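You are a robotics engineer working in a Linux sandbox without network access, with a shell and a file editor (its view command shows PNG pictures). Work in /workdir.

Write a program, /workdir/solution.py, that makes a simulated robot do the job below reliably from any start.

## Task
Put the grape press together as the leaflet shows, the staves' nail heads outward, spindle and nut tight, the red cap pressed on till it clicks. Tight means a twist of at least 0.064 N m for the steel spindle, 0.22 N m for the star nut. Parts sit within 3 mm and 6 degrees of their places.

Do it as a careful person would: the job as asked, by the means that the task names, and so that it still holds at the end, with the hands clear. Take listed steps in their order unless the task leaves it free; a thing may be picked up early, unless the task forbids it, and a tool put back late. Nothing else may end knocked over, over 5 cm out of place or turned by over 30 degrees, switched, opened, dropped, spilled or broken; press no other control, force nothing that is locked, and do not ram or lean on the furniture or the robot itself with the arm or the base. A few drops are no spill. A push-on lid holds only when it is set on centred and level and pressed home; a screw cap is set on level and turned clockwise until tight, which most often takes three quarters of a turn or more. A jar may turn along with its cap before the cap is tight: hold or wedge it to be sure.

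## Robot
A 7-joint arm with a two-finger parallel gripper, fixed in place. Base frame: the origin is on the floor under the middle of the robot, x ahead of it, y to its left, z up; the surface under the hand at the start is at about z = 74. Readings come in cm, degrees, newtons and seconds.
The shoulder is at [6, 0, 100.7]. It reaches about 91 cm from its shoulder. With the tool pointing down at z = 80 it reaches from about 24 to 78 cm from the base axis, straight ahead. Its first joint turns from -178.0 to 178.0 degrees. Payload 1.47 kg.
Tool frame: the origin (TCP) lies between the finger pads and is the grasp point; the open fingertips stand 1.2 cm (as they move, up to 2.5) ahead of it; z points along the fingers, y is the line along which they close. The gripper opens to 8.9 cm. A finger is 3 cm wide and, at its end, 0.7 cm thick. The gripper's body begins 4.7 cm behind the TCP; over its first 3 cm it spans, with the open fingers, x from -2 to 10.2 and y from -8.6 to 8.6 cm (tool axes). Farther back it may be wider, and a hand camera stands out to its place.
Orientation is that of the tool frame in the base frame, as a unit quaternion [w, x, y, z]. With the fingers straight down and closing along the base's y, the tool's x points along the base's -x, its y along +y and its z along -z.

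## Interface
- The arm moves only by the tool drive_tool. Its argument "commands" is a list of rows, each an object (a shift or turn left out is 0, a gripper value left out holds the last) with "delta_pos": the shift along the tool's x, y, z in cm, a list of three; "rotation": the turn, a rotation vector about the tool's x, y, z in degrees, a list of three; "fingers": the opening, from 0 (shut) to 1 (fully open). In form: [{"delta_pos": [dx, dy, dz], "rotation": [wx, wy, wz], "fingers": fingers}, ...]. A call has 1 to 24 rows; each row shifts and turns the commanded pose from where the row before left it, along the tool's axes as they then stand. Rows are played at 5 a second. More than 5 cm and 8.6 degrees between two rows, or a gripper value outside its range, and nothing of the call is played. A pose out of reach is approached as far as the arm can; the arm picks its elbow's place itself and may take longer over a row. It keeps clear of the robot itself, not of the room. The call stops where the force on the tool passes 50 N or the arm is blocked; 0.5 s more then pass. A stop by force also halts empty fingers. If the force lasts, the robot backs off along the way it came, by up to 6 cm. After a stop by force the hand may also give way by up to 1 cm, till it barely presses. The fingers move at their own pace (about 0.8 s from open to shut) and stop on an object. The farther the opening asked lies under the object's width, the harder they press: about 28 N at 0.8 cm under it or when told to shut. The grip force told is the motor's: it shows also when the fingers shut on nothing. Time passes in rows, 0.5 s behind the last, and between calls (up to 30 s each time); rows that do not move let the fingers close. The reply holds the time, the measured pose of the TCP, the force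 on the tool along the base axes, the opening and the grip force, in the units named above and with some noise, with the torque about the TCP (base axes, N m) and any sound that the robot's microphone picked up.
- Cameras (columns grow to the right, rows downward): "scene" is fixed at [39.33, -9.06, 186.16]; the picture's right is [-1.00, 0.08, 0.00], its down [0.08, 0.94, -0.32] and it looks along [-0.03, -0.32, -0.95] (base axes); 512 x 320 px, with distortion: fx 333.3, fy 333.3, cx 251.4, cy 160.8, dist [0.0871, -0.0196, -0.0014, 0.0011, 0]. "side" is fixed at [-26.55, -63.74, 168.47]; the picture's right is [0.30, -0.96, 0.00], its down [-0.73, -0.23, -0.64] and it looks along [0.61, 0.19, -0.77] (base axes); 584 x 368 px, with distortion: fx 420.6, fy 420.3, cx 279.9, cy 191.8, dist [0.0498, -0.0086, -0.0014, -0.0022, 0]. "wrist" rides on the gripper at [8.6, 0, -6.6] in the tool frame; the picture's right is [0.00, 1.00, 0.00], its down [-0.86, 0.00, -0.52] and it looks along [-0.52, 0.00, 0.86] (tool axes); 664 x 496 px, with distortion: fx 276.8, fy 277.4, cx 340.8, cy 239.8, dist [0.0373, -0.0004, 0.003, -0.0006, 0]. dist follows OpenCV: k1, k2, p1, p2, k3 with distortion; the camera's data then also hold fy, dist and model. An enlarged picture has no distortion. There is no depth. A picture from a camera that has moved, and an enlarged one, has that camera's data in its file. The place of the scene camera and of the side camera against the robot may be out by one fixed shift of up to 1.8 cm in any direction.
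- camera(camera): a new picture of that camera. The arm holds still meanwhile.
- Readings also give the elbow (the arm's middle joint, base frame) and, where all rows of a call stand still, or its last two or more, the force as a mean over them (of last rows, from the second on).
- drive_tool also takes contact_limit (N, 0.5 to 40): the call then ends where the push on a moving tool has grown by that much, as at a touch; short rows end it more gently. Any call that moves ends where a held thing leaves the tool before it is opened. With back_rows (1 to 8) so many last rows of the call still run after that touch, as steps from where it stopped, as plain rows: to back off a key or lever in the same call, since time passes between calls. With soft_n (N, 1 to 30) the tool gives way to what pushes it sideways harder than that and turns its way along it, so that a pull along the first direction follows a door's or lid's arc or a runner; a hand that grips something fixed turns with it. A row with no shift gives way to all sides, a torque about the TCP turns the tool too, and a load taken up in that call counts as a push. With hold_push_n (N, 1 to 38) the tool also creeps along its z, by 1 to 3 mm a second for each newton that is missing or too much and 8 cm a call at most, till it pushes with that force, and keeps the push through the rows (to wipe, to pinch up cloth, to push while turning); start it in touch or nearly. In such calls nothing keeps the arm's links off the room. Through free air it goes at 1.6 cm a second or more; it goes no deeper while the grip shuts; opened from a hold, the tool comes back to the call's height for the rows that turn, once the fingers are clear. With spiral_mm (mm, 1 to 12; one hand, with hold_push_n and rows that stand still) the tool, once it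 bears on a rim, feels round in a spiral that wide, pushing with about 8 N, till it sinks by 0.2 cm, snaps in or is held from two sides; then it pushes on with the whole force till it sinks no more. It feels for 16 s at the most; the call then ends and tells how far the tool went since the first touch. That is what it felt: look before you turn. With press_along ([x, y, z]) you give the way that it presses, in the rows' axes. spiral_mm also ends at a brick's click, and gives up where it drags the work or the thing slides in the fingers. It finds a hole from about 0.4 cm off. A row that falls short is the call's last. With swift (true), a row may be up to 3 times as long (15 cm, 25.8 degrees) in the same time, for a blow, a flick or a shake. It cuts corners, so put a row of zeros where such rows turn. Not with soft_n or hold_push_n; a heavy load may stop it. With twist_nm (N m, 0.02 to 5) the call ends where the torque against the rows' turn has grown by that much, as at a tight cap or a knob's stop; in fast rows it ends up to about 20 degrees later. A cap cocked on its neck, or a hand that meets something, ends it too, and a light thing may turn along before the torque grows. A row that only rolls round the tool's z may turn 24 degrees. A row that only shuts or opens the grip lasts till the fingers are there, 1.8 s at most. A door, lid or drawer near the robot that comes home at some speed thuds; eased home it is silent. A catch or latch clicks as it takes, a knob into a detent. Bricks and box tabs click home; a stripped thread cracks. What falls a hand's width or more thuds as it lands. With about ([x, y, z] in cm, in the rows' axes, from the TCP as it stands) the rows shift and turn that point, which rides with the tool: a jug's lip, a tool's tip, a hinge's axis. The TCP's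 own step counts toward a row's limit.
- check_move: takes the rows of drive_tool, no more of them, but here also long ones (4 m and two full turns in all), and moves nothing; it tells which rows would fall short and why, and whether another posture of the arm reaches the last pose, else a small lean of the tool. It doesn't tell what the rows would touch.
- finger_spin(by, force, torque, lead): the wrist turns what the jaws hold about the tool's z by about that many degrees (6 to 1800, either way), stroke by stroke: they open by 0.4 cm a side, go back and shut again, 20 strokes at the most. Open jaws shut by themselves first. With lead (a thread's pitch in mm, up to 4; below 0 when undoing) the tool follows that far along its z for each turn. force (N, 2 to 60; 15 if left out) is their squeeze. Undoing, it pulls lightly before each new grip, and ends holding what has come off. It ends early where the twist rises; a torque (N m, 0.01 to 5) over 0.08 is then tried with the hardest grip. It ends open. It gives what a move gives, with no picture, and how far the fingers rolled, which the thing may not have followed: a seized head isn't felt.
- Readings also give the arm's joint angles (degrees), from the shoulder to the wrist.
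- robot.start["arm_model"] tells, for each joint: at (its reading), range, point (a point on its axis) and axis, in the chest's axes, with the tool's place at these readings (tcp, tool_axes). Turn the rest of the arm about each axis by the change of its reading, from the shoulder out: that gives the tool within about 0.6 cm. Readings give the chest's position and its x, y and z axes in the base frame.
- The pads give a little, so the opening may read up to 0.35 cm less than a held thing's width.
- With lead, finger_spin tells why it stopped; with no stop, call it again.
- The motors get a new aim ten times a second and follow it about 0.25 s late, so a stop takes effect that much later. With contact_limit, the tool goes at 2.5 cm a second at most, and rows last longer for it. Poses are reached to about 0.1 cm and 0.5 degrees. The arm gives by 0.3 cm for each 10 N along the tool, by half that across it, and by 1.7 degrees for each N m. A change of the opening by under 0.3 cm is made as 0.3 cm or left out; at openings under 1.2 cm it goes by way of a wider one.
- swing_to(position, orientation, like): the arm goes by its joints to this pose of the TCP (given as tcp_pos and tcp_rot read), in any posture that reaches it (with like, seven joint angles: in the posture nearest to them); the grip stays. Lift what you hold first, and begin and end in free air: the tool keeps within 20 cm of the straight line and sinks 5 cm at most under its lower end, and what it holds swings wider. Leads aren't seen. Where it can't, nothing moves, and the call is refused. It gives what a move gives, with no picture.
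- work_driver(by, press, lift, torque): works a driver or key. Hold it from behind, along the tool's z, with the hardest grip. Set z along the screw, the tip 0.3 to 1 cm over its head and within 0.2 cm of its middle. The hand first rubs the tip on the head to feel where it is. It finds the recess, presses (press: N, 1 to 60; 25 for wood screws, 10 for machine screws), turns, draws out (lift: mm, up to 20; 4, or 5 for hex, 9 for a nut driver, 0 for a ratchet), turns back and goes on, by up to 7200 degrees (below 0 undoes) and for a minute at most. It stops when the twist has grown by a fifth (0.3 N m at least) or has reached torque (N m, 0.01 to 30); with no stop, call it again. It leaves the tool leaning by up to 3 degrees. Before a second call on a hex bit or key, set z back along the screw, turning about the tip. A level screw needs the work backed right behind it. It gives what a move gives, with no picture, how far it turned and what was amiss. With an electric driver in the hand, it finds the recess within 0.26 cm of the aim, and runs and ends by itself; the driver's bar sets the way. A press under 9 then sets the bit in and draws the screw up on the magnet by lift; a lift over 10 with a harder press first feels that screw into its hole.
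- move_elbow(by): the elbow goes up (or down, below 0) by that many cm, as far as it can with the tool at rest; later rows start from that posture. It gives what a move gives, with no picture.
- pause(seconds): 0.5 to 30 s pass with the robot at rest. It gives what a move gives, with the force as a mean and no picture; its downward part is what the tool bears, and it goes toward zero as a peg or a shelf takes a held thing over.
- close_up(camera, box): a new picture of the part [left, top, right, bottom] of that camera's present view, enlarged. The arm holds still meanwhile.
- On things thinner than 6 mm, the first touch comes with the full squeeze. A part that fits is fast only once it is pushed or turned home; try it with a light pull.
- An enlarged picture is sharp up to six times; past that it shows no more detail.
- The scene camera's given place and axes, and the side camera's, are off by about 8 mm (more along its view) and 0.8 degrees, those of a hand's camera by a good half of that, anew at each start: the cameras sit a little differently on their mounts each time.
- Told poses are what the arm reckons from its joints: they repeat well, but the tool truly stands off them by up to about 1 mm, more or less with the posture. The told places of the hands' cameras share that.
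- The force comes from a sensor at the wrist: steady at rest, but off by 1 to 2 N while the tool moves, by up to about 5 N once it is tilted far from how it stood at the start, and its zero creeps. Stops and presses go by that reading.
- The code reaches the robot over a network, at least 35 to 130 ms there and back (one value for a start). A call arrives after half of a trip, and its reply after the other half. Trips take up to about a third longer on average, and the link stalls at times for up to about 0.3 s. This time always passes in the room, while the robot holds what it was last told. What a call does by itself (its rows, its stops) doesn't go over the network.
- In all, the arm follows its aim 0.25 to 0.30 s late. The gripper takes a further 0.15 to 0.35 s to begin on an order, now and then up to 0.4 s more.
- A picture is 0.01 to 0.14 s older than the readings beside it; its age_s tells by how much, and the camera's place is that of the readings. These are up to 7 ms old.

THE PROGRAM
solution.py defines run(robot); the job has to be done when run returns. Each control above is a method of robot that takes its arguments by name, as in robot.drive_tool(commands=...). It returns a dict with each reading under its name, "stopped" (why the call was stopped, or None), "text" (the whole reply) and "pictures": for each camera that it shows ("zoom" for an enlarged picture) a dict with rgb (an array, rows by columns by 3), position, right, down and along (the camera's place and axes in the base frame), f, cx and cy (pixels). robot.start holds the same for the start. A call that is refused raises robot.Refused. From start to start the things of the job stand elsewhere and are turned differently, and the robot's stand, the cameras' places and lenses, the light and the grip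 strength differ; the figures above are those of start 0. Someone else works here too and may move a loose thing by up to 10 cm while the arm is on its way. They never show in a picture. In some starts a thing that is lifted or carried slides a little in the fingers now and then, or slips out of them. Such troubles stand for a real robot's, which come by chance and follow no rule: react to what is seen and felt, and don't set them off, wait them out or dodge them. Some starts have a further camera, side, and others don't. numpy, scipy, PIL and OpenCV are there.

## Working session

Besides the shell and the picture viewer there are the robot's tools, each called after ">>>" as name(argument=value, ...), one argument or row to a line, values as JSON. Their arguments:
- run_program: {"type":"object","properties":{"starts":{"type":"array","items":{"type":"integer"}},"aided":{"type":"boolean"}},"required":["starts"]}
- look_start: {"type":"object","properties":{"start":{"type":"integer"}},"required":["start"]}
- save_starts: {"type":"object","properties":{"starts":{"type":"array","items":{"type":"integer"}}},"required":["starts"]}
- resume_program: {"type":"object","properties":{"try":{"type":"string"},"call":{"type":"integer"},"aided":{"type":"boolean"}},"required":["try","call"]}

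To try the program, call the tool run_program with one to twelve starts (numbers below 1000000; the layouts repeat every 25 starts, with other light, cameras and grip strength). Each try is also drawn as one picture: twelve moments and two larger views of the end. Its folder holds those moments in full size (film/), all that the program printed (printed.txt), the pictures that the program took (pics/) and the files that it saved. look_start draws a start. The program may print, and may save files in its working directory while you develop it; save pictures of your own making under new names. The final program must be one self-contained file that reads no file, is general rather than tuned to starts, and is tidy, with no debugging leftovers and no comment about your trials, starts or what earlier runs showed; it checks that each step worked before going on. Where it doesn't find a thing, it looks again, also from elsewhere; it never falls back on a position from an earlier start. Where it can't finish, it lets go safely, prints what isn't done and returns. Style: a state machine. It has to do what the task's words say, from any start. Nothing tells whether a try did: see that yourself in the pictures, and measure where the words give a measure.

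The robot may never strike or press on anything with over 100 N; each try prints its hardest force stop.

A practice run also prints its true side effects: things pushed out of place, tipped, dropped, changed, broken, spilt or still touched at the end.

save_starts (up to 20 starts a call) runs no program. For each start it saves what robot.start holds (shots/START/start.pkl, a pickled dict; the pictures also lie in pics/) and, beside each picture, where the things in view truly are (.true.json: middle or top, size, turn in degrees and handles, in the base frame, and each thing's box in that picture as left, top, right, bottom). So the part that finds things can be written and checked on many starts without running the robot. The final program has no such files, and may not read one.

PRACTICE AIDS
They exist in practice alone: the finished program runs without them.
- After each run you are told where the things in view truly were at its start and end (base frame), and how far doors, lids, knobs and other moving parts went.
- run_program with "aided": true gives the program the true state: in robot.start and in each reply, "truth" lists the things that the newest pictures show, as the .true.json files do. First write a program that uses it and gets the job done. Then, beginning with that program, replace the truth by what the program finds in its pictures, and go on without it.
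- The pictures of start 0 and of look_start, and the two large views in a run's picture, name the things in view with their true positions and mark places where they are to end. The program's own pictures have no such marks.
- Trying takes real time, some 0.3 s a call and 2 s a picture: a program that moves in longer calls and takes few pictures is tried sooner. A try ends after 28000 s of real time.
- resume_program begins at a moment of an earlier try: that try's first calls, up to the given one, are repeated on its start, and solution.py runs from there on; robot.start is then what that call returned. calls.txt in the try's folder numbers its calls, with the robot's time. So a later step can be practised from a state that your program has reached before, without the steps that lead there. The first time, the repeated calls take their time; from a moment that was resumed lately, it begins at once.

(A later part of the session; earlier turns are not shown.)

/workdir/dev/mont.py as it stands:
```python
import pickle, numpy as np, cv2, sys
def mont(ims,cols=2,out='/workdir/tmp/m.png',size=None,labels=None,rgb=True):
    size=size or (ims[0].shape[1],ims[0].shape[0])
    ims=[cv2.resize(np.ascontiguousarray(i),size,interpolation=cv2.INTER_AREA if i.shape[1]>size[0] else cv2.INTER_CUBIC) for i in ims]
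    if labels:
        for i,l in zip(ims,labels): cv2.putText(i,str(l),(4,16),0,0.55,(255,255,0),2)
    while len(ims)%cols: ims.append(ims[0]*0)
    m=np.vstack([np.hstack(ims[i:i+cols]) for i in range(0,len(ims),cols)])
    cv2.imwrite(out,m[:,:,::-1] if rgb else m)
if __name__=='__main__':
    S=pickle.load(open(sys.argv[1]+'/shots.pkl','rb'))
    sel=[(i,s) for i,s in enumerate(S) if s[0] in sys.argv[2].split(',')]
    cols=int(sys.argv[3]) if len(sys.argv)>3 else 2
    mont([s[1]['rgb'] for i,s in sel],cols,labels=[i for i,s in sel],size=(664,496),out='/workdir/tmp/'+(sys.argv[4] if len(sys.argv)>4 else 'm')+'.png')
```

```bash
cd /workdir/dev; cat p5_arm.py p6_world.py
```

```text
# ---------------------------------------------------------------- the arm

FULL_OPENING = 8.9


class Trouble(Exception):
    """A step did not go as planned."""


class Dropped(Trouble):
    """The thing in the hand has left it."""


class Chain:
    """The arm's joints: where they put the tool, and which angles reach a pose."""

    def __init__(self, start):
        model = start["arm_model"]
        chest = pose(start["chest position"], np.array(start["chest axes"]).T)
        self.zero, self.range = np.array(model["at"]), np.array(model["range"])
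        self.points = apply(chest, model["point"])
        self.axes = unit(np.array(model["axis"]) @ chest[:3, :3].T)
        self.tool = chest @ pose(model["tcp"], Rotation.from_matrix(np.array(model["tool_axes"]).T).as_matrix())
        self.shoulder = self.points[0]

    def forward(self, Q):
        """Tool poses, joint places and joint axes for rows of joint angles."""
        T, step = np.tile(np.eye(4), (2, len(Q), 1, 1))
        places, axes = [], []
        for point, axis, angle in zip(self.points, self.axes, np.radians(Q - self.zero).T):
            places.append(T[:, :3, :3] @ point + T[:, :3, 3])
            axes.append(T[:, :3, :3] @ axis)
            step[:, :3, :3] = Rotation.from_rotvec(angle[:, None] * axis).as_matrix()
            step[:, :3, 3] = point - step[:, :3, :3] @ point
            T = T @ step
        return T @ self.tool, np.stack(places, 1), np.stack(axes, 1)

    def polar(self, T):
        """Bearing, distance, height, outward lean, sideways lean and roll of tool poses."""
        d = T[..., :2, 3] - self.shoulder[:2]
        c, s = np.moveaxis(unit(d), -1, 0)[..., None]
        out, side, up = c * T[..., 0, :3] + s * T[..., 1, :3], c * T[..., 1, :3] - s * T[..., 0, :3], T[..., 2, :3]
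        lean = unit(np.stack([out[..., 2], side[..., 2]], -1)) * np.degrees(np.arccos(np.clip(-up[..., 2:], -1, 1)))
        roll = np.degrees(np.arctan2(side[..., 0] + out[..., 1], side[..., 1] - out[..., 0]))
        return np.stack([np.degrees(np.arctan2(d[..., 1], d[..., 0])), np.linalg.norm(d, axis=-1), T[..., 2, 3],
                         lean[..., 0], lean[..., 1], wrap(roll + 180)], -1)

    def from_polar(self, bearing, distance, height, outward=0.0, sideways=0.0, roll=0.0):
        return (flat(*self.shoulder[:2], height, bearing) @ shift(distance)
                @ turn(sideways, -outward) @ DOWN @ turn(z=roll - 180))

    def distance(self, T):
        return np.linalg.norm(T[..., :2, 3] - self.shoulder[:2], axis=-1)

    def wrist(self, T):
        """Where the forearm ends, from the shoulder, when the arm stretches least."""
        z = T[..., :3, 2]
        W = T[..., :3, 3] - 24.67 * z - self.shoulder
        return W - 7.6 * unit(W - (W * z).sum(-1, keepdims=True) * z)

    def spare(self, T):
        """How much reach is left at tool poses."""
        span = np.linalg.norm(self.wrist(T), axis=-1)
        return np.minimum(64.5 - span, span - 20)

    def forearm(self, T):
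        """A frame at the forearm's end, its z towards the raised elbow, and the forearm's box in it."""
        W = self.wrist(T)
        span = np.linalg.norm(W)
        side = unit(np.cross((0, 0, 1), W))
        angle = np.arccos(np.clip((span ** 2 + 35.1 ** 2 - 29.8 ** 2) / (2 * span * 35.1), -1, 1))
        z = Rotation.from_rotvec(side * angle).apply(-W / span)
        return pose(W + self.shoulder, np.c_[np.cross(side, z), side, z]), np.array([(-6, 6, -7, 7, -5, 30)])

    def solve(self, goals):
        """Joint angles for tool poses, elbow up, and whether each is reached with room to spare."""
        goals = np.array(goals)
        Q = np.array([(p[0], p[1] - 40, 0, 200 - 1.8 * p[1], 0, 60 - p[3], p[5]) for p in map(self.polar, goals)])
        Q[:, 3] = np.maximum(Q[:, 3], 65)
        for _ in range(40):
            T, places, axes = self.forward(Q)
            turned = Rotation.from_matrix(goals[:, :3, :3] @ T[:, :3, :3].transpose(0, 2, 1)).as_rotvec()
            error = np.c_[(goals[:, :3, 3] - T[:, :3, 3]) / 30, turned][..., None]
            Jt = np.concatenate([np.cross(axes, T[:, None, :3, 3] - places) / 30, axes], 2)
            J = Jt.transpose(0, 2, 1)
            Ji = Jt @ np.linalg.inv(J @ Jt + 2e-4 * np.eye(6))
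            ease = -np.radians(Q * (0, 0, 0.3, 0, 0.1, 0, 0))[..., None]
            step = (Ji @ (error - J @ ease) + ease)[..., 0]
            Q += np.degrees(step) * np.minimum(1, 0.35 / np.maximum(np.abs(step).max(1, keepdims=True), 1e-9))
            Q[:, 3] = np.maximum(Q[:, 3], 27)
        within = ((Q > self.range[:, 0] + 8) & (Q < self.range[:, 1] - 8)).all(1)
        return Q, within & (np.linalg.norm(error[..., 0], axis=1) < 0.004)


class Arm:
    """The robot's controls, with the commanded pose (aim) and the last readings."""

    def __init__(self, robot):
        self.robot, self.chain, self.mount = robot, Chain(robot.start), MOUNT
        self.heard, self.loaded = [], False
        self.read(robot.start)
        self.aim = self.tool

    def read(self, reply):
        self.reply = reply
        self.tool = pose(reply["tcp_pos"], Rotation.from_quat(np.roll(reply["tcp_rot"], -1)).as_matrix())
        self.force = np.array(reply.get("mean force", reply["ft_force"]), float)
        self.width, self.joints = reply["gripper_width"], np.array(reply["joint angles"])
        if reply.get("heard"):
            self.heard.append(str(reply["heard"]))
        stopped = reply.get("stopped")
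        if self.loaded and stopped and "left the tool" in stopped:
            self.loaded, self.aim = False, self.tool
            raise Dropped("it slipped out of the fingers")
        return stopped

    def follow(self, poses, **options):
        """Plays one row for each pose. Returns why the robot stopped early, or None."""
        for first in range(0, len(poses), 24):
            part = [self.aim] + list(poses[first:first + 24])
            steps = [inv(a) @ b for a, b in zip(part, part[1:])]
            rows = [{"delta_pos": s[:3, 3].tolist(), "rotation": rotvec(s).tolist()} for s in steps]
            stopped = self.read(self.robot.drive_tool(commands=rows, **options))
            self.aim = self.tool if stopped or "hold_push_n" in options else part[-1]
            if stopped:
                return stopped
        return None

    def line(self, *goals, step=4.5, angle=8.0, **options):
        """Straight moves through the goals, in rows of at most `step` cm and `angle` degrees."""
        poses = [self.aim]
        for goal in goals:
            start = poses[-1]
            way, spin = goal[:3, 3] - start[:3, 3], rotvec(inv(start) @ goal)
            n = int(np.ceil(max(np.linalg.norm(way) / step, np.linalg.norm(spin) / angle, 1e-6)))
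            poses += [shift(*(way * k / n)) @ start @ turn(*(spin * k / n)) for k in range(1, n + 1)]
        return self.follow(poses[1:], **options)

    def roll(self, by, angle=22.5, sink=0.0, **options):
        n = int(np.ceil(abs(by) / angle))
        return self.follow([self.aim @ flat(0, 0, sink * k / n, by * k / n) for k in range(1, n + 1)], **options)

    def rest(self, rows=2, **options):
        return self.follow([self.aim] * rows, **options)

    def fingers(self, width):
        self.read(self.robot.drive_tool(commands=[{"fingers": float(np.clip(width / FULL_OPENING, 0, 1))}]))

    def raise_elbow(self):
        if abs(self.joints[2]) > 25:
            self.read(self.robot.move_elbow(by=20))

    def picture(self):
        """A wrist picture, taken once the arm is at rest."""
        self.rest(1)
        return View(self.robot.camera(camera="wrist")["pictures"]["wrist"], self.tool[:3, 3], self.mount, self.width)


# ---------------------------------------------------------------- what stands where, and room to move

class Thing:
    """One thing on the table. Its pose is None while it is unknown or in the hand."""

    def __init__(self, kind):
        self.kind, self.base, self.local, self.fitted = kind, None, None, False

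    @property
    def pose(self):
        return self.local if self.base is None else self.base.pose @ self.local

    def put(self, T, base=None):
        """Sets the pose. With a base, the thing follows when that is found elsewhere."""
        self.base, self.local = base, T if base is None else inv(base.pose) @ T


def summits(P, cell=0.3):
    """The highest of the points over each cell of the table."""
    P = P[np.argsort(-P[:, 2])]
    return P[np.unique(np.round(P[:, :2] / cell) @ (10000, 1), return_index=True)[1]]


def corners(boxes):
    B = boxes.reshape(-1, 3, 2)
    return np.concatenate([B[:, (0, 1, 2), (i, j, k)] for i in (0, 1) for j in (0, 1) for k in (0, 1)])


def rise(T, boxes, P, margin):
    """How far boxes in the frame T must go straight up to stand a margin clear above the points."""
    C = apply(T, corners(boxes))
    low, high = C.min(0) - 1.8 * margin, C.max(0) + 1.8 * margin
    P = P[(P > low).all(1) & (P[:, :2] < high[:2]).all(1)]
    Q, down = apply(inv(T), P), np.where(np.abs(T[2, :3]) < 1e-6, 1e-6, -T[2, :3])
    ends = np.sort((boxes.reshape(-1, 3, 2) + (-margin, margin)) / down[:, None], 2)
    Q = (Q / down).astype(np.float32)
    most = 0.0
    for enter, leave in ends.transpose(0, 2, 1):
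        last = (leave - Q).min(1)
        most = last[last > (enter - Q).max(1)].max(initial=most)
    return float(most)


def arch(z):
    """The lowest concave curve over the values."""
    z, i = np.array(z, float), 0
    while i < len(z) - 1:
        j = i + 1 + int(((z[i + 1:] - z[i]) / np.arange(1, len(z) - i)).argmax())
        z[i:j + 1], i = np.linspace(z[i], z[j], j - i + 1), j
    return z


class World:
    """The things as last seen, and the free room between them."""

    def __init__(self, chain):
        self.chain, self.outline = chain, None
        self.pan, self.leaflet, self.rack, self.stand = Thing(PAN), Thing(LEAFLET), Thing(RACK), Thing(STAND)
        self.parts = [Thing(kind) for kind in (SPINDLE, GRID, BOARD, BOARD, HOOP, CUP, PLATE, NUT, CAP, SPOUT, *[STAVE] * 10)]

    def known(self, *skip):
        return [thing for thing in (self.pan, self.leaflet, self.rack, self.stand, *self.parts)
                if thing.local is not None and thing not in skip]

    def points(self, *skip):
        return summits(np.vstack([np.zeros((1, 3))] + [apply(t.pose, t.kind.dots) for t in self.known(*skip)]))

    def covers(self, thing, T):
        """The meshes, with their poses, that may hide some of a thing at a pose."""
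        middle = apply(T, thing.kind.centre)
        return [(other.kind.mesh, other.pose) for other in self.known(thing, self.leaflet)
                if np.linalg.norm(apply(other.pose, other.kind.centre) - middle) < other.kind.radius + thing.kind.radius + 8]

    def on_table(self, p):
        """How far inside the table's edge a place is."""
        return cv2.pointPolygonTest(self.outline, (float(p[0]), float(p[1])), True)

    def level(self, p):
        """The height of the flat surface at a place."""
        if self.rack.local is not None:
            x, y, _ = apply(inv(self.rack.pose), p)
            if abs(x) < 5.5 and -17 < y < 12:
                return TABLE + 2.05
        if self.pan.local is not None:
            x, y, _ = apply(inv(self.pan.pose), p)
            if -9.9 < x < 19.7 and abs(y) < 9.8:
                return TABLE + (8.6 if np.hypot(x, y) < 9 else 1.0)
        return TABLE

    def lift(self, T, width, P, load=None, margin=1.2):
        """How far the tool must go up for the arm and its load, as (kind, pose in the hand), to be well clear."""
        frames = [(T, hand_boxes(width)), self.chain.forearm(T)] + ([(T @ load[1], load[0].bounds)] if load else [])
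        return max(max(rise(F, boxes, P, margin), TABLE + margin - apply(F, corners(boxes))[:, 2].min())
                   for F, boxes in frames)

    def route(self, start, goal, width, load=None):
        """Tool poses up from the start, round the shoulder over everything and down to the goal."""
        chain, P = self.chain, self.points()
        a, b = chain.polar(start), chain.polar(goal)
        b[0] = a[0] + wrap(b[0] - a[0])
        pace = np.array([1 / 4.2 * np.radians(max(a[1], b[1])), 1 / 4.2, 1 / 4.2, 1 / 7.8, 1 / 7.8, 1 / 7.8])
        for pull, lean in ((0, 0), (4, 0), (0, 15), (8, 0), (4, 15), (0, 30), (14, 0), (10, 20), (20, 10)):
            t = np.linspace(0, 1, int(2.5 * np.linalg.norm((b - a) * pace) + pull + lean / 2) + 2)[:, None]
            Q = a + t * (b - a) + np.minimum(1, 4 * np.minimum(t, 1 - t)) * (0, -pull, 0, lean, 0, 0)
            Q[:, 2] += [self.lift(chain.from_polar(*q), width, P, load) for q in Q]
            Q[1:-1, 2] = ndimage.maximum_filter1d(Q[:, 2], 3)[1:-1]
            Q[:, 2] = arch(Q[:, 2])
            steps = np.diff(Q, axis=0) * pace
            way = np.r_[0, np.cumsum(np.maximum(np.linalg.norm(steps[:, :3], axis=1), np.linalg.norm(steps[:, [0, 3, 4, 5]], axis=1)))]
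            marks = np.linspace(0, way[-1], int(way[-1]) + 2)
            poses = [chain.from_polar(*q) for q in np.stack([np.interp(marks, way, column) for column in Q.T], 1)]
            if chain.spare(np.array(poses[1:-1] + [goal])).min() > -0.1:
                up, down = poses[0][2, 3] - start[2, 3] > 0.2, poses[-1][2, 3] - goal[2, 3] > 0.2
                return poses[:1] * 2 * int(up) + poses[1:] + [poses[-1], goal] * int(down)
        raise Trouble("there is no free way for the arm")

    def vantage(self, point, roll, width, away=11.0):
        """A tool pose with about this roll from which the camera sees a point from near by."""
        P, bearing = self.points(), self.chain.polar(shift(*point) @ DOWN)[0]
        for lean in range(0, 61, 10):
            T = self.chain.from_polar(bearing, 50, 0, lean, 0, roll * (1 - lean / 80))
            T = shift(*(point - apply(T, (1.5, 0, away)))) @ T
            T = shift(z=self.lift(T, width, P)) @ T
            if self.chain.spare(T) > 1.5:
                return T
        raise Trouble("a place is out of the camera's reach")

    def free_spots(self, thing, rest, near, avoid=()):
        """Poses on the bare table, in easy reach, where a thing could be set down in a resting pose."""
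        grid = plane_grid(self.chain.shoulder, 160, 2.0, TABLE)
        taken = np.ones(grid.shape[:2], np.uint8)
        cv2.fillConvexPoly(taken, np.int32((self.outline[:, 0] - grid[0, 0, :2]) * 2), 0)
        cells = np.int32(np.round((np.vstack([self.points(thing), *avoid]) - grid[0, 0])[:, :2] * 2).clip(0, 320))
        taken[cells[:, 1], cells[:, 0]] = 1
        room = ndimage.distance_transform_edt(1 - taken) / 2
        places = grid[::4, ::4].reshape(-1, 3)
        distance = np.linalg.norm(places[:, :2] - self.chain.shoulder[:2], axis=1)
        places = places[(distance > 36) & (distance < 65) & (room[::4, ::4].ravel() > 1)]
        spins = [turn(z=a) @ rest for a in range(0, 360, 30)]
        feet = np.array([apply(S, summits(thing.kind.dots, 1.0))[:, :2] for S in spins])
        cells = np.int32(np.round((places[:, None, None, :2] + feet - grid[0, 0, :2]) * 2).clip(0, 320))
        gap = room[cells[..., 1], cells[..., 0]].min(2)
        cost = np.linalg.norm(places - near, axis=1) / 8 - np.minimum(gap.mean(1), 6) + 99 * (gap.max(1) < 1.5)
        chosen = []
        for k in np.argsort(cost)[:np.count_nonzero(cost < 50)]:
            if len(chosen) < 3 and all(np.linalg.norm(places[k] - places[j]) > 7 for j in chosen):
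                chosen.append(k)
        return [[shift(*places[k]) @ S for S, g in zip(spins, gap[k]) if g >= 1.5] for k in chosen]


# ---------------------------------------------------------------- choosing a grip

class Station:
    """Equally good poses of a thing at which the hand is to take it or let it go.

    The hand may let go up to `drop` above them. Lifted says whether the thing is carried from or to there.
    """

    def __init__(self, world, thing, poses, drop=0.0, roll=0.0, lifted=True):
        self.world, self.kind, self.poses, self.drop, self.lifted = world, thing.kind, poses, drop, lifted
        self.points = world.points(thing)
        grips = self.kind.grips
        self.tools = np.array(poses)[None] @ np.array([G for G, _, _ in grips])[:, None]
        _, _, _, outward, sideways, rolls = np.moveaxis(world.chain.polar(self.tools), -1, 0)
        self.bounds = np.abs(rolls - roll) / 250 + np.abs(sideways) / 50 + np.maximum(-outward / 30, outward / 150)
        hands = {width: corners(hand_boxes(width)) for width in {width for _, width, _ in grips}}
        lowest = np.array([(T[:, 2, :3] @ hands[width].T).min(1) + T[:, 2, 3] for T, (_, width, _) in zip(self.tools, grips)])
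        self.bounds[(lowest < TABLE + 0.1) | (np.abs(rolls) > 158) | (np.abs(sideways) > 55) | (outward < -50)
                    | (self.tools[..., 2, 2] > -0.34) | (np.abs(self.tools[..., 2, 1]) > 0.45)
                    | (world.chain.spare(self.tools) < 0.3)] = np.inf

    def best(self, g):
        """The best way to use grip g here, as (cost, tool pose, the thing's pose, opening), or None."""
        G, width, _ = self.kind.grips[g]
        best, own = None, None
        for k in np.argsort(self.bounds[g]):
            cost, T = self.bounds[g, k], self.tools[g, k]
            if cost == np.inf or best and cost > best[0] - 0.15:
                break
            if own is None or not np.allclose(own[0], T[2, :3], atol=0.02):
                own = T[2, :3], rise(T, hand_boxes(width + 0.25), apply(self.poses[k], self.kind.dots), 0.0)
            if own[1] > 0:
                continue
            for opening, extra in ((min(width + 1.6, 8.8), 0.0), (width + 0.8, 0.2)):
                boxes = np.vstack([hand_boxes(opening), hand_boxes(width)[:4]])
                above = rise(T, boxes, self.points, 0.25)
                if above > self.drop + 0.01:
                    continue
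                lift = self.world.lift(T, opening, self.points, (self.kind, inv(G)) if self.lifted else None)
                spare = self.world.chain.spare(shift(z=lift) @ T)
                tight = rise(T, boxes, self.points, 0.8) > above + 0.7
                total = cost + extra + 0.5 * above + 0.6 * tight + 0.25 * max(2.5 - spare, 0)
                if spare > 0.1 and (best is None or total < best[0]):
                    best = total, T, self.poses[k], opening
        return best


class Plan:
    """A grip with the tool's poses and openings for taking a thing and for letting it go."""

    def __init__(self, grip, take, leave):
        self.grip, self.width, _ = grip
        _, self.take, self.source, self.opening = take
        _, self.leave, self.target, self.release = leave


def choose_grip(source, target):
    """The easiest grip that works at both stations, or None."""
    grips = source.kind.grips
    own = np.array([cost for _, _, cost in grips])
    bounds = own + source.bounds.min(1) + target.bounds.min(1)
    found = []
    for g in np.argsort(bounds):
        if bounds[g] == np.inf or len(found) >= 12 or found and bounds[g] > min(f[0] for f in found) - 0.2:
            break
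        leave = target.best(g)
        take = leave and source.best(g)
        if take:
            found.append((own[g] + take[0] + leave[0], Plan(grips[g], take, leave)))
    for _, plan in sorted(found, key=lambda f: f[0]):
        if source.world.chain.solve([plan.take, plan.leave])[1].all():
            return plan
    return None
```

```bash
cd /workdir/dev; ls -la . ..; cat dv.py; cat t6.py; cat t7.py; cat ../solution.py
```

```text
.:
total 204
drwxr-xr-x 2 agent agent  4096 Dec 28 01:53 .
drwxr-xr-x 8 agent agent  4096 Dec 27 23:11 ..
-rw-r--r-- 1 agent agent  4190 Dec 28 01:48 dv.py
-rw-r--r-- 1 agent agent  1366 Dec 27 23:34 e1.py
-rw-r--r-- 1 agent agent  2031 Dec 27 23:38 e2.py
-rw-r--r-- 1 agent agent  1861 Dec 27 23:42 e3.py
-rw-r--r-- 1 agent agent  1005 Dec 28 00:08 e4.py
-rw-r--r-- 1 agent agent  3125 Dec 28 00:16 e5.py
-rw-r--r-- 1 agent agent  1574 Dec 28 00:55 e6.py
-rw-r--r-- 1 agent agent   949 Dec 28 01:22 e7.py
-rw-r--r-- 1 agent agent  1121 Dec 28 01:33 e8.py
-rw-r--r-- 1 agent agent  5477 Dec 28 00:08 lib0.py
-rw-r--r-- 1 agent agent  3874 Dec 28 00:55 lib1.py
-rwxr-xr-x 1 agent agent   226 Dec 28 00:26 look.sh
-rw-r--r-- 1 agent agent   897 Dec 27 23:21 m1.py
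-rw-r--r-- 1 agent agent  2405 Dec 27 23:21 m2.py
-rw-r--r-- 1 agent agent   903 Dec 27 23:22 m3.py
-rw-r--r-- 1 agent agent  5020 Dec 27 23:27 m4.py
-rw-r--r-- 1 agent agent   730 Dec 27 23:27 m5.py
-rw-r--r-- 1 agent agent  3486 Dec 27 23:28 m6.py
-rw-r--r-- 1 agent agent  1394 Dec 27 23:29 m7.py
-rw-r--r-- 1 agent agent   959 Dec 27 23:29 m8.py
-rw-r--r-- 1 agent agent   606 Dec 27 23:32 m9.py
-rw-r--r-- 1 agent agent   932 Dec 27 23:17 mont.py
-rw-r--r-- 1 agent agent  1556 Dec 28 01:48 p0_head.py
-rw-r--r-- 1 agent agent  4173 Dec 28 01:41 p1_mesh.py
-rw-r--r-- 1 agent agent  9605 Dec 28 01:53 p2_parts.py
-rw-r--r-- 1 agent agent  7539 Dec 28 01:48 p3_view.py
-rw-r--r-- 1 agent agent 10930 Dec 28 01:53 p4_search.py
-rw-r--r-- 1 agent agent  7690 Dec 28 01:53 p5_arm.py
-rw-r--r-- 1 agent agent 11742 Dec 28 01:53 p6_world.py
-rw-r--r-- 1 agent agent   621 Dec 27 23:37 t1.py
-rw-r--r-- 1 agent agent   216 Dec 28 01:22 t2.py
-rw-r--r-- 1 agent agent   752 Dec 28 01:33 t3.py
-rw-r--r-- 1 agent agent   152 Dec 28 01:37 t4.py
-rw-r--r-- 1 agent agent   671 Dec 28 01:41 t5.py
-rw-r--r-- 1 agent agent  1616 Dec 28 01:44 t6.py
-rw-r--r-- 1 agent agent   502 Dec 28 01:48 t7.py
-rw-r--r-- 1 agent agent   307 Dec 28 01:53 t8.py

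..:
total 52
drwxr-xr-x  8 agent agent  4096 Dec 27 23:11 .
drwxr-xr-x 22 root  root   4096 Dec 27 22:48 ..
drwxr-xr-x  2 agent agent  4096 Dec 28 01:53 dev
drwxr-xr-x  2 agent agent  4096 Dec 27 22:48 pics
drwxr-xr-x 32 agent agent  4096 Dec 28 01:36 runs
drwxr-xr-x 14 agent agent  4096 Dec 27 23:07 shots
-rw-r--r--  1 agent agent 20117 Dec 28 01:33 solution.py
drwxr-xr-x  3 agent agent  4096 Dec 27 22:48 start0
drwxr-xr-x  2 agent agent  4096 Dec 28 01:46 tmp
import sys,pickle,os
D='/workdir/dev/'
for _f in sorted(os.listdir(D)):
    if _f[0]=='p' and _f[1].isdigit() and _f.endswith('.py'): exec(compile(open(D+_f).read(),D+_f,'exec'))
from mont import mont
np.set_printoptions(precision=3,suppress=True,linewidth=200)
def load(run,mount=MOUNT):
    S=pickle.load(open(f'/workdir/runs/{run}/shots.pkl','rb'))
    V=[View(s[1],s[2],mount) for s in S]
    if run.startswith('020'):
        st=pickle.load(open(f'/workdir/shots/{run[9:]}/start.pkl','rb')); off=Rotation.from_quat(np.roll(st['tcp_rot'],-1)).as_matrix().T@(np.array(st['pictures']['wrist']['position'])-st['tcp_pos'])
        V=[View(s[1],np.array(s[1]['position'])-v.tool[:3,:3]@off,mount) for s,v in zip(S,V)]
    for v,s in zip(V,S): v.name=s[0]
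    return V
def overlay(v,items,k=1,crop=None,covers=()):
    im=cv2.resize(v.rgb,None,fx=k,fy=k,interpolation=cv2.INTER_CUBIC)
    for mesh,T in items:
        t=Trace(v,mesh,inv(v.cam)@T,covers,most=1500)
        for u,a in zip(t.uv,t.along):
            p=(u+0.5)*k-0.5
            cv2.line(im,tuple(np.int32((p-a*k*0.7)*16)),tuple(np.int32((p+a*k*0.7)*16)),(0,255,255),1,cv2.LINE_AA,4)
    return im
def fit_shape(build,par,free,groups,mount_sigma=0,reaches=(.4,.3,.2,.12,.08,.05,.04,.04),verbose=True,psig=(1,1,0,0,0,5)):
    """groups: list of dict(views, T, name); build(name,par)->Mesh"""
    from scipy.optimize import least_squares
    ng=len(groups); x=np.zeros(len(free)+6*ng+6)
    sig=np.r_[[0.3]*len(free),np.concatenate([g.get('sig',psig) for g in groups]),np.ones(6)*mount_sigma]
    fr=np.nonzero(sig)[0]
    def state(x):
        p=dict(par); p.update({k:par[k]+x[i] for i,k in enumerate(free)})
        out=[];cache={}
        for gi,g in enumerate(groups):
            if g['name'] not in cache: cache[g['name']]=build(g['name'],p)
            m=cache[g['name']]; T=g['T']@nudge(x[len(free)+6*gi:])
            for v in g['views']: out.append((v,m,inv(v.cam@nudge(x[-6:]))@T))
        return p,out
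    for reach in reaches:
        tr=[Trace(*e,most=800).search(reach) for e in state(x)[1]]
        def err(x):
            o=[]
            for t,(v,m,T) in zip(tr,state(x)[1]):
                t.P=m.V[t.E[:,0]]*(1-t.t)+m.V[t.E[:,1]]*t.t; o.append(t.errors(T))
            return np.concatenate(o)
        e=err(x); J=np.stack([(err(x+1e-3*(np.arange(len(x))==i))-e)/1e-3 for i in fr],1)
        wt=np.concatenate([t.weight for t in tr]); wd=np.concatenate([np.full(len(t.weight),max(.8,t.reach/3)) for t in tr]); st=np.zeros(len(fr))
        for _ in range(6):
            w=.15*wt/(1+((e+J@st)/wd)**2)**2/wd**2
            H=J.T@(J*w[:,None])+np.diag(sig[fr]**-2.); st=-np.linalg.solve(H,J.T@(w*e)+x[fr]/sig[fr]**2)
        x[fr]+=st
    sp=np.zeros(len(x)); sp[fr]=np.sqrt(np.diag(np.linalg.inv(H)))
    e=err(x); p=state(x)[0]
    if verbose:
        print('inl',np.mean((abs(e)<1.2)&(wt>0)),'med',np.median(abs(e[wt>0])))
        print({k:(round(float(p[k]),3),round(float(sp[i]),3)) for i,k in enumerate(free)})
    Ts=[g['T']@nudge(x[len(free)+6*gi:]) for gi,g in enumerate(groups)]
    if verbose:
        for T in Ts: print(T[:3,3],round(yaw_of(T),2),round(tilt_of(T),2))
        if mount_sigma: print('mount',x[-6:],sp[-6:])
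    return p,Ts,x[-6:]
def ortho(v,T,x0,x1,y0,y1,res=40,grid=1):
    xs=np.arange(x0,x1,1/res); ys=np.arange(y1,y0,-1/res)
    P=np.dstack([*np.meshgrid(xs,ys),np.zeros((len(ys),len(xs)))])
    im=v.sample(v.rgb,v.project(apply(T,P))).copy()
    if grid:
        for x in np.arange(np.ceil(x0),x1,grid):
            for y in np.arange(np.ceil(y0),y1,grid):
                cv2.circle(im,(int((x-x0)*res),int((y1-y)*res)),2 if (x==0 or y==0) else 1,(0,255,255) if x%5 or y%5 else (255,255,0),-1)
    return im
def tri(obs):
    A=np.zeros((3,3));b=np.zeros(3)
    for v,uv in obs:
        d=unit(v.on_level([uv],0)[0]-v.cam[:3,3]); Pm=np.eye(3)-np.outer(d,d); A+=Pm;b+=Pm@v.cam[:3,3]
    p=np.linalg.solve(A,b); return p,[np.round(v.project(p)-uv,1) for v,uv in obs]
import json
def truth(s):
    th=json.load(open(f'/workdir/shots/{s}/pics/000_scene.true.json'))['things']; o={}
    for t in th: o.setdefault(t['name'],[]).append(flat(*t['centre'][:2],74,t['yaw']))
    return o
from dv import *
import time
ims=[]; res={}
for s in map(int,sys.argv[1:]):
    V=load(f'020_start{s}')[:3]; tone=table_tone(V); [classify(v,tone) for v in V]; tab=table_outline(V)
    known=[]; out=[]; t0=time.time(); items=[]
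    for kind in (PAN,LEAFLET,FULL_RACK,GRID,BOARD,BOARD,STAND,HOOP,CUP,PLATE,NUT,CAP,SPOUT):
        t=time.time()
        if kind is LEAFLET:
            T=find_leaflet(V,known[0][1]); U=inv(known[0][1])@T; out.append(f'leaf {U[:2,3].round(1)} {yaw_of(U):.0f}'); known.append((kind.mesh,T,kind)); items.append((kind.mesh,T)); continue
        S=Search(kind,V,[(m,T) for m,T,k in known if not(kind is SPOUT and k is FULL_RACK)])
        z=apply(kind.rests[0],kind.centre)[2]
        seeds=[p for p in S.seeds(TABLE+min(z,4)) if cv2.pointPolygonTest(tab,(float(p[0]),float(p[1])),True)>0.5][:6]
        c=sorted([f for p in seeds for f in S.around((p[0],p[1],TABLE),kind.rests[:1],0.7*kind.radius+1)],key=lambda f:-f[0])
        if not c: out.append(kind.name+' none'); continue
        T,sh=fit_pose(kind,c[0][1],V,(1,1,.1,.1,.1,5),(.8,.5,.3,.2))
        nxt=[f[0] for f in c if np.linalg.norm(apply(f[1],kind.centre)-apply(T,kind.centre))>kind.radius][:1]
        known.append((kind.mesh,T,kind)); items.append((kind.mesh,T))
        if kind is STAND: known.append((SPINDLE.mesh,T@shift(z=.8),SPINDLE))
        out.append(f"{kind.name[-5:]} {c[0][0]:.2f}/{(nxt+[0])[0]:.2f} e{sh:.1f}")
    print(s,' | '.join(out)); res[s]=[(k.name,T) for m,T,k in known]
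    ims+=[overlay(v,items)[20:400] for v in V[1:3][::-1]]
mont(ims,4,size=(480,275))
pickle.dump(res,open('../tmp/found.pkl','wb'))
from dv import *
import time
F=pickle.load(open('../tmp/found.pkl','rb')); MM={}
for s in range(12):
    V=load(f'020_start{s}'); t=time.time(); tone=table_tone(V[:3]); [classify(v,tone) for v in V]
    P0=F[s][0][1]; P0=flat(*P0[:2,3],74,yaw_of(P0))
    M,P,n=calibrate(V,P0); d=inv(MOUNT)@M; tr=truth(s)['press pan'][0]
    print('   ',s,d[:3,3].round(2),rotvec(d).round(2),(apply(P,(4.9,0,0))-tr[:3,3]).round(2),round(time.time()-t,1))
    MM[s]=(M,P)
pickle.dump(MM,open('../tmp/mounts.pkl','wb'))
"""Assembles the grape press, step by step as its leaflet shows.

Lengths are in cm, angles in degrees, poses are 4x4 matrices in the base frame.
"""
import cv2
import numpy as np
from scipy import ndimage
from scipy.spatial.transform import Rotation

TABLE = 74.0


# ---------------------------------------------------------------- poses

def pose(p=(0, 0, 0), R=np.eye(3)):
    T = np.eye(4)
    T[:3, :3], T[:3, 3] = R, p
    return T


def shift(x=0.0, y=0.0, z=0.0):
    return pose((x, y, z))


def turn(x=0.0, y=0.0, z=0.0):
    return pose(R=Rotation.from_rotvec([x, y, z], degrees=True).as_matrix())


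def flat(x, y, z, yaw=0.0):
    """The pose of a thing that stands upright."""
    return shift(x, y, z) @ turn(z=yaw)


def nudge(d):
    """A small motion from three shifts and a rotation vector."""
    return pose(d[:3], Rotation.from_rotvec(d[3:6], degrees=True).as_matrix())


def inv(T):
    return pose(-T[:3, :3].T @ T[:3, 3], T[:3, :3].T)


def apply(T, P):
    return np.asarray(P, float) @ T[:3, :3].T + T[:3, 3]


def rotvec(T):
    return Rotation.from_matrix(T[:3, :3]).as_rotvec(degrees=True)


def yaw_of(T):
    return np.degrees(np.arctan2(T[1, 0] - T[0, 1], T[0, 0] + T[1, 1]))


def tilt_of(T):
    return np.degrees(np.arccos(np.clip(T[2, 2], -1, 1)))


def wrap(a, period=360.0):
    return (a + period / 2) % period - period / 2


def unit(v):
    return v / np.maximum(np.linalg.norm(v, axis=-1, keepdims=True), 1e-12)


# ---------------------------------------------------------------- meshes

def loft(rings, capped=True):
    """A solid through rings of points, each anticlockwise seen from the next ring's side."""
    V = np.concatenate(rings).astype(float)
    n, F = len(rings[0]), []
    for k in range(len(rings) - (1 if capped else 0)):
        a, b = k * n, (k + 1) % len(rings) * n
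        for i in range(n):
            j = (i + 1) % n
            F += [(a + i, a + j, b + j), (a + i, b + j, b + i)]
    if capped:
        m, last = len(V), len(V) - n
        V = np.vstack([V, V[:n].mean(0), V[last:].mean(0)])
        F += [(m, (i + 1) % n, i) for i in range(n)]
        F += [(m + 1, last + i, last + (i + 1) % n) for i in range(n)]
    return V, np.array(F)


def level(xy, z):
    return np.c_[np.asarray(xy, float), np.full(len(xy), z)]


def circle(r, n, phase=0.0):
    a = np.radians(phase) + np.arange(n) * 2 * np.pi / n
    return r * np.c_[np.cos(a), np.sin(a)]


def rect(x0, x1, y0, y1):
    return np.array([(x0, y0), (x1, y0), (x1, y1), (x0, y1)], float)


def prism(xy, z0, z1):
    return loft([level(xy, z0), level(xy, z1)])


def box(x0, x1, y0, y1, z0, z1):
    return prism(rect(x0, x1, y0, y1), z0, z1)


def lathe(profile, n=36, phase=0.0, hollow=False):
    """A turned solid from (radius, height) pairs: up the outside and, if hollow, down the inside."""
    return loft([level(circle(r, n, phase), z) for r, z in profile], capped=not hollow)


def moved(solid, T):
    return apply(T, solid[0]), solid[1]


class Mesh:
    """Triangles with their edges. The solids in `blank` hide other edges but show none."""

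    def __init__(self, solids, blank=()):
        V, F, sharp_faces = [], [], sum(len(f) for _, f in solids)
        for v, f in list(solids) + list(blank):
            F.append(f + sum(len(w) for w in V))
            V.append(v)
        self.V, self.F = np.vstack(V), np.vstack(F)
        A, B, C = self.V[self.F.T]
        self.N = unit(np.cross(B - A, C - A))
        sides = {}
        for k, f in enumerate(self.F[:sharp_faces].tolist()):
            for i in range(3):
                sides.setdefault((min(f[i], f[i - 1]), max(f[i], f[i - 1])), []).append(k)
        self.E = np.array(list(sides), int).reshape(-1, 2)
        self.EF = np.array(list(sides.values()), int).reshape(-1, 2)
        self.crease = (self.N[self.EF[:, 0]] * self.N[self.EF[:, 1]]).sum(1) < 0.85

    def edges(self, eye):
        """The edges that show from a point, and which of them are outlines."""
        front = ((eye - self.V[self.F[:, 0]]) * self.N).sum(1) > 0
        a, b = front[self.EF.T]
        keep = (a != b) | (a & b & self.crease)
        return self.E[keep], (a != b)[keep]

    def hides(self, eye, P, margin=0.06):
        """Which of the points the mesh hides from the eye."""
        A, B, C = self.V[self.F.T] - eye
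        front = (A * self.N).sum(1) < 0
        A, B, C, N = A[front], B[front], C[front], self.N[front]
        reach = np.linalg.norm(P - eye, axis=1)
        D = (P - eye) / reach[:, None]
        hit = (D @ np.cross(A, B).T <= 0) & (D @ np.cross(B, C).T <= 0) & (D @ np.cross(C, A).T <= 0)
        i, k = np.nonzero(hit)
        depth = (A[k] * N[k]).sum(1) / np.minimum((D[i] * N[k]).sum(1), -1e-9)
        hidden = np.zeros(len(P), bool)
        hidden[i[depth < reach[i] - margin]] = True
        return hidden


# ---------------------------------------------------------------- pictures and edge fitting

MOUNT = pose((8.64, 0, -6.64), np.array([[0, -0.8557, -0.5175], [1, 0, 0], [0, -0.5175, 0.8557]]))


class View:
    """A picture with its lens, the camera's pose and, for the wrist camera, the tool's pose."""

    def __init__(self, pic, tcp=None, mount=MOUNT, opening=8.9):
        self.rgb = pic["rgb"]
        self.soft = cv2.GaussianBlur(np.sqrt(self.rgb.astype(np.float32) + 8) * 16, (0, 0), 0.9)
        self.h, self.w = self.rgb.shape[:2]
        self.f = np.array([pic["f"], pic.get("fy", pic["f"])], float)
        self.c = np.array([pic["cx"], pic["cy"]], float)
        self.dist = np.array(pic.get("dist", np.zeros(5)), float)
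        axes = np.array([pic["right"], pic["down"], pic["along"]], float).T
        self.cam = pose(pic["position"], Rotation.from_matrix(axes).as_matrix())
        self.tool, self.opening = None, opening
        if tcp is not None:
            self.tool = pose(tcp, Rotation.from_matrix(axes @ MOUNT[:3, :3].T).as_matrix())
            self.cam = self.tool @ mount

    def pixels(self, Q):
        """Pixel places of points given in the camera's axes."""
        xy = Q[..., :2] / np.maximum(Q[..., 2:], 1e-3)
        k1, k2, p1, p2, _ = self.dist
        x, y = np.clip(xy[..., 0], -3, 3), np.clip(xy[..., 1], -3, 3)
        r2 = x * x + y * y
        g = 1 + k1 * r2 + k2 * np.minimum(r2, 2) ** 2
        xd = x * g + 2 * p1 * x * y + p2 * (r2 + 2 * x * x)
        yd = y * g + 2 * p2 * x * y + p1 * (r2 + 2 * y * y)
        return np.stack([xd, yd], -1) * self.f + self.c

    def project(self, P):
        return self.pixels(apply(inv(self.cam), P))

    def inside(self, uv, margin=2):
        return ((uv >= margin) & (uv <= np.array([self.w, self.h]) - 1 - margin)).all(-1)

    def on_level(self, uv, z):
        """Where the rays through pixels meet the level z."""
        K = np.array([[self.f[0], 0, self.c[0]], [0, self.f[1], self.c[1]], [0, 0, 1]])
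        xy = cv2.undistortPoints(np.array(uv, float).reshape(-1, 1, 2), K, self.dist)[:, 0]
        d = np.c_[xy, np.ones(len(xy))] @ self.cam[:3, :3].T
        return self.cam[:3, 3] + d * ((z - self.cam[2, 3]) / np.minimum(d[:, 2:], -1e-3))

    def sample(self, image, uv):
        uv = uv.astype(np.float32)
        return cv2.remap(image, uv[..., 0], uv[..., 1], cv2.INTER_LINEAR, borderMode=cv2.BORDER_REPLICATE)


class Trace:
    """Points along the visible edges of a mesh in one view, and where the picture shows those edges."""

    def __init__(self, view, mesh, T, covers=(), most=500):
        """T is the mesh's pose in the camera's axes; covers are (mesh, pose) pairs in the same axes."""
        self.view = view
        eye = inv(T)[:3, 3]
        E, outline = mesh.edges(eye)
        ends = apply(T, mesh.V[E])
        px = view.pixels(ends)
        length = np.linalg.norm(px[:, 1] - px[:, 0], axis=1) * (ends[..., 2].min(1) > 1)
        count = np.ceil(length / max(5.0, length.sum() / (2 * most)) - 0.25).astype(int)
        k = np.repeat(np.arange(len(E)), count)
        t = ((np.arange(len(k)) - np.repeat(np.cumsum(count) - count, count) + 0.5) / count[k])[:, None]
        P = mesh.V[E[k, 0]] * (1 - t) + mesh.V[E[k, 1]] * t
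        Q = apply(T, P)
        ok = view.inside(view.pixels(Q), 4)
        ok[ok] = ~mesh.hides(eye, P[ok])
        for other, U in covers:
            ok[ok] = ~other.hides(inv(U)[:3, 3], apply(inv(U), Q[ok]))
        k = k[ok]
        self.E, self.t, self.P, self.outline = E[k], t[ok], P[ok], outline[k]
        self.uv = view.pixels(Q[ok])
        self.along = unit(px[k, 1] - px[k, 0])
        self.across = self.along[:, ::-1] * (1, -1)
        self.scale = view.f[0] / np.median(Q[ok, 2]) if ok.any() else 1.0

    def search(self, reach):
        """Finds the nearest clear edge within `reach` cm across each point."""
        self.reach = max(2.5, reach * self.scale)
        n = int(np.ceil(self.reach)) + 2
        self.found, self.weight = self.uv.copy(), np.zeros(len(self.uv))
        if not len(self.uv):
            return self
        steps = np.arange(-n, n + 1)
        line = self.uv[:, None] + steps[None, :, None] * self.across[:, None]
        tone = sum(self.view.sample(self.view.soft, line + s * self.along[:, None]) for s in (-1.5, 0, 1.5)) / 3
        g = np.linalg.norm(tone[:, 2:] - tone[:, :-2], axis=2) / 2
        left, mid, right = g[:, :-2], g[:, 1:-1], g[:, 2:]
        offset = steps[2:-2] + 0.5 * (right - left) / np.maximum(2 * mid - left - right, 1e-6)
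        peak = (mid > left) & (mid >= right) & (mid > 1.6)
        merit = np.where(peak, np.sqrt(np.minimum(mid, 14)) * np.exp(-2 * np.clip(offset / self.reach, -3, 3) ** 2), 0)
        rows, best = np.arange(len(merit)), merit.argmax(1)
        hit = merit[rows, best] > 0
        self.found = self.uv + np.where(hit, offset[rows, best], 0)[:, None] * self.across
        self.weight = hit * np.minimum(mid[rows, best] / 8, 1)
        return self

    def errors(self, T):
        return ((self.view.pixels(apply(T, self.P)) - self.found) * self.across).sum(1)


def fit_edges(sigma, scene, reaches, most=500):
    """Fits parameters, zero at first and spread by sigma, so that meshes match the pictures' edges.

    scene(x) lists (view, mesh, pose in the camera's axes, covers). Returns x, the share of
    matching edge points for each entry, and the spread of x.
    """
    sigma = np.asarray(sigma, float)
    x, free = np.zeros(len(sigma)), np.nonzero(sigma)[0]
    for reach in reaches:
        traces = [Trace(*entry, most=most).search(reach) for entry in scene(x)]
        weight = np.concatenate([t.weight for t in traces])
        width = np.concatenate([np.full(len(t.weight), max(0.6, t.reach / 4)) for t in traces])

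        def errors(y):
            return np.concatenate([t.errors(entry[2]) for t, entry in zip(traces, scene(y))])

        e = errors(x)
        J = np.stack([(errors(x + 1e-3 * (np.arange(len(x)) == i)) - e) / 1e-3 for i in free], 1)
        step = np.zeros(len(free))
        for _ in range(5):
            w = 0.15 * weight / (1 + ((e + J @ step) / width) ** 2) ** 2 / width ** 2
            H = J.T @ (J * w[:, None]) + np.diag(sigma[free] ** -2.0)
            step = -np.linalg.solve(H, J.T @ (w * e) + x[free] / sigma[free] ** 2)
        x[free] += step
    spread = np.zeros(len(x))
    spread[free] = np.sqrt(np.diag(np.linalg.inv(H)))
    shares = [float(((np.abs(t.errors(entry[2])) < max(1.2, 0.04 * t.scale)) & (t.weight > 0)).sum() / max(len(t.P), 25))
              for t, entry in zip(traces, scene(x))]
    return x, shares, spread




# ---------------------------------------------------------------- the arm

DOWN = turn(y=180)
FULL_OPENING = 8.9


class Trouble(Exception):
    """A step did not go as planned."""


class Dropped(Trouble):
    """The thing in the hand has left it."""


class Chain:
    """The arm's joints: where they put the tool, and which angles reach a pose."""

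    def __init__(self, start):
        model = start["arm_model"]
        chest = pose(start["chest position"], np.array(start["chest axes"]).T)
        self.zero, self.range = np.array(model["at"]), np.array(model["range"])
        self.points = apply(chest, model["point"])
        self.axes = unit(np.array(model["axis"]) @ chest[:3, :3].T)
        self.tool = chest @ pose(model["tcp"], Rotation.from_matrix(np.array(model["tool_axes"]).T).as_matrix())
        self.shoulder = self.points[0]

    def forward(self, Q):
        """Tool poses, joint places and joint axes for rows of joint angles."""
        T, step = np.tile(np.eye(4), (2, len(Q), 1, 1))
        places, axes = [], []
        for point, axis, angle in zip(self.points, self.axes, np.radians(Q - self.zero).T):
            places.append(T[:, :3, :3] @ point + T[:, :3, 3])
            axes.append(T[:, :3, :3] @ axis)
            step[:, :3, :3] = Rotation.from_rotvec(angle[:, None] * axis).as_matrix()
            step[:, :3, 3] = point - step[:, :3, :3] @ point
            T = T @ step
        return T @ self.tool, np.stack(places, 1), np.stack(axes, 1)

    def polar(self, T):
        """Bearing, distance, height, outward lean, sideways lean and roll of a tool pose."""
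        d = T[:2, 3] - self.shoulder[:2]
        bearing = np.degrees(np.arctan2(d[1], d[0]))
        U = turn(z=-bearing) @ T
        axis = np.cross((0, 0, -1), U[:3, 2])
        lean = unit(axis) * np.degrees(np.arccos(np.clip(-U[2, 2], -1, 1)))
        roll = wrap(yaw_of(inv(turn(*lean) @ DOWN) @ U) + 180)
        return np.array([bearing, np.linalg.norm(d), T[2, 3], -lean[1], lean[0], roll])

    def from_polar(self, bearing, distance, height, outward=0.0, sideways=0.0, roll=0.0):
        return (flat(*self.shoulder[:2], height, bearing) @ shift(distance)
                @ turn(sideways, -outward) @ DOWN @ turn(z=roll - 180))

    def distance(self, T):
        return np.linalg.norm(T[..., :2, 3] - self.shoulder[:2], axis=-1)

    def solve(self, goals):
        """Joint angles for tool poses, elbow up, and whether each is reached with room to spare."""
        goals = np.array(goals)
        Q = np.array([(p[0], p[1] - 40, 0, 200 - 1.8 * p[1], 0, 60 - p[3], p[5]) for p in map(self.polar, goals)])
        Q[:, 3] = np.maximum(Q[:, 3], 65)
        for _ in range(40):
            T, places, axes = self.forward(Q)
            turned = Rotation.from_matrix(goals[:, :3, :3] @ T[:, :3, :3].transpose(0, 2, 1)).as_rotvec()
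            error = np.c_[(goals[:, :3, 3] - T[:, :3, 3]) / 30, turned][..., None]
            Jt = np.concatenate([np.cross(axes, T[:, None, :3, 3] - places) / 30, axes], 2)
            J = Jt.transpose(0, 2, 1)
            Ji = Jt @ np.linalg.inv(J @ Jt + 2e-4 * np.eye(6))
            ease = -np.radians(Q * (0, 0, 0.3, 0, 0.1, 0, 0))[..., None]
            step = (Ji @ (error - J @ ease) + ease)[..., 0]
            Q += np.degrees(step) * np.minimum(1, 0.35 / np.maximum(np.abs(step).max(1, keepdims=True), 1e-9))
            Q[:, 3] = np.maximum(Q[:, 3], 27)
        within = ((Q > self.range[:, 0] + 8) & (Q < self.range[:, 1] - 8)).all(1)
        return Q, within & (np.linalg.norm(error[..., 0], axis=1) < 0.004)


class Arm:
    """The robot's controls, with the commanded pose (aim) and the last readings."""

    def __init__(self, robot):
        self.robot, self.chain, self.mount = robot, Chain(robot.start), MOUNT
        self.heard, self.loaded = [], False
        self.read(robot.start)
        self.aim = self.tool

    def read(self, reply):
        self.reply = reply
        self.tool = pose(reply["tcp_pos"], Rotation.from_quat(np.roll(reply["tcp_rot"], -1)).as_matrix())
        self.force = np.array(reply.get("mean force", reply["ft_force"]), float)
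        self.width, self.joints = reply["gripper_width"], np.array(reply["joint angles"])
        if reply.get("heard"):
            self.heard.append(str(reply["heard"]))
        stopped = reply.get("stopped")
        if self.loaded and stopped and "left the tool" in stopped:
            self.loaded, self.aim = False, self.tool
            raise Dropped("it slipped out of the fingers")
        return stopped

    def follow(self, poses, **options):
        """Plays one row for each pose. Returns why the robot stopped early, or None."""
        for first in range(0, len(poses), 24):
            part = [self.aim] + list(poses[first:first + 24])
            steps = [inv(a) @ b for a, b in zip(part, part[1:])]
            rows = [{"delta_pos": s[:3, 3].tolist(), "rotation": rotvec(s).tolist()} for s in steps]
            stopped = self.read(self.robot.drive_tool(commands=rows, **options))
            self.aim = self.tool if stopped or "hold_push_n" in options else part[-1]
            if stopped:
                return stopped
        return None

    def line(self, *goals, step=4.5, angle=8.0, **options):
        """Straight moves through the goals, in rows of at most `step` cm and `angle` degrees."""
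        poses = [self.aim]
        for goal in goals:
            start = poses[-1]
            way, spin = goal[:3, 3] - start[:3, 3], rotvec(inv(start) @ goal)
            n = int(np.ceil(max(np.linalg.norm(way) / step, np.linalg.norm(spin) / angle, 1e-6)))
            poses += [shift(*(way * k / n)) @ start @ turn(*(spin * k / n)) for k in range(1, n + 1)]
        return self.follow(poses[1:], **options)

    def roll(self, by, angle=22.5, sink=0.0, **options):
        n = int(np.ceil(abs(by) / angle))
        return self.follow([self.aim @ flat(0, 0, sink * k / n, by * k / n) for k in range(1, n + 1)], **options)

    def rest(self, rows=2, **options):
        return self.follow([self.aim] * rows, **options)

    def fingers(self, width):
        self.read(self.robot.drive_tool(commands=[{"fingers": float(np.clip(width / FULL_OPENING, 0, 1))}]))

    def swing(self, goal, like):
        orientation = np.roll(Rotation.from_matrix(goal[:3, :3]).as_quat(), 1)
        try:
            stopped = self.read(self.robot.swing_to(
                position=goal[:3, 3].tolist(), orientation=orientation.tolist(), like=like.tolist()))
        except self.robot.Refused as refusal:
            return str(refusal)
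        self.aim = self.tool if stopped else goal
        return stopped

    def picture(self, points=None):
        """A wrist picture, enlarged to frame the points if there are any."""
        if points is not None:
            lens = View(self.robot.start["pictures"]["wrist"])
            size = np.array([lens.w, lens.h], float)
            uv = np.clip(lens.pixels(apply(inv(self.tool @ self.mount), points)), 0, size)
            half = size / 2 * np.clip(((uv.max(0) - uv.min(0) + 24) / size).max(), 0.2, 1)
            if half[0] < 0.4 * size[0]:
                middle = np.clip((uv.max(0) + uv.min(0)) / 2, half, size - half)
                reply = self.robot.close_up(camera="wrist", box=[int(v) for v in np.r_[middle - half, middle + half]])
                return View(reply["pictures"]["zoom"], self.tool[:3, 3], self.mount, self.width)
        return View(self.robot.camera(camera="wrist")["pictures"]["wrist"], self.tool[:3, 3], self.mount, self.width)

def run(robot):
    import pickle,time
    t0=time.time(); arm=Arm(robot); c=arm.chain; shots=[]
    def shot(n):
        shots.append((n,robot.camera(camera='wrist')['pictures']['wrist'],arm.tool[:3,3],arm.tool[:3,:3],arm.joints))
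    def go(p):
        a=c.polar(arm.aim); a[5]=arm.joints[6]+wrap(a[5]-arm.joints[6]); p=np.array(p,float)
        s=arm.line(*[c.from_polar(*(a+(p-a)*t)) for t in np.linspace(0,1,int(np.abs(p-a).max()/6.5)+2)[1:]])
        print(s,arm.joints.round(),c.solve([arm.aim])[0].round(),arm.reply['t'])
    sc=View(robot.start['pictures']['scene']); m=sc.on_level([sc.c],TABLE)[0]; az=c.polar(shift(*m)@DOWN)[0]
    pan=[t for t in robot.start['truth'] if 'pan' in t['name']][0]; P=flat(*pan['centre'][:2],74,pan['yaw'])@shift(-4.9); pa=c.polar(P@DOWN); print(az,pa[:2])
    arm.line(shift(z=8)@arm.aim)
    for d in (0,-28,28):
        go((az+d,55,112,31,0,0)); shot('over')
    r=min(pa[1],60)
    go((pa[0],r-3,100,0,0,-100)); shot('cal'); go((pa[0],r-5,92,12,0,0)); shot('cal'); go((pa[0],r-3,100,0,0,100)); shot('cal')
    pickle.dump(shots,open('shots.pkl','wb')); print(time.time()-t0)
```

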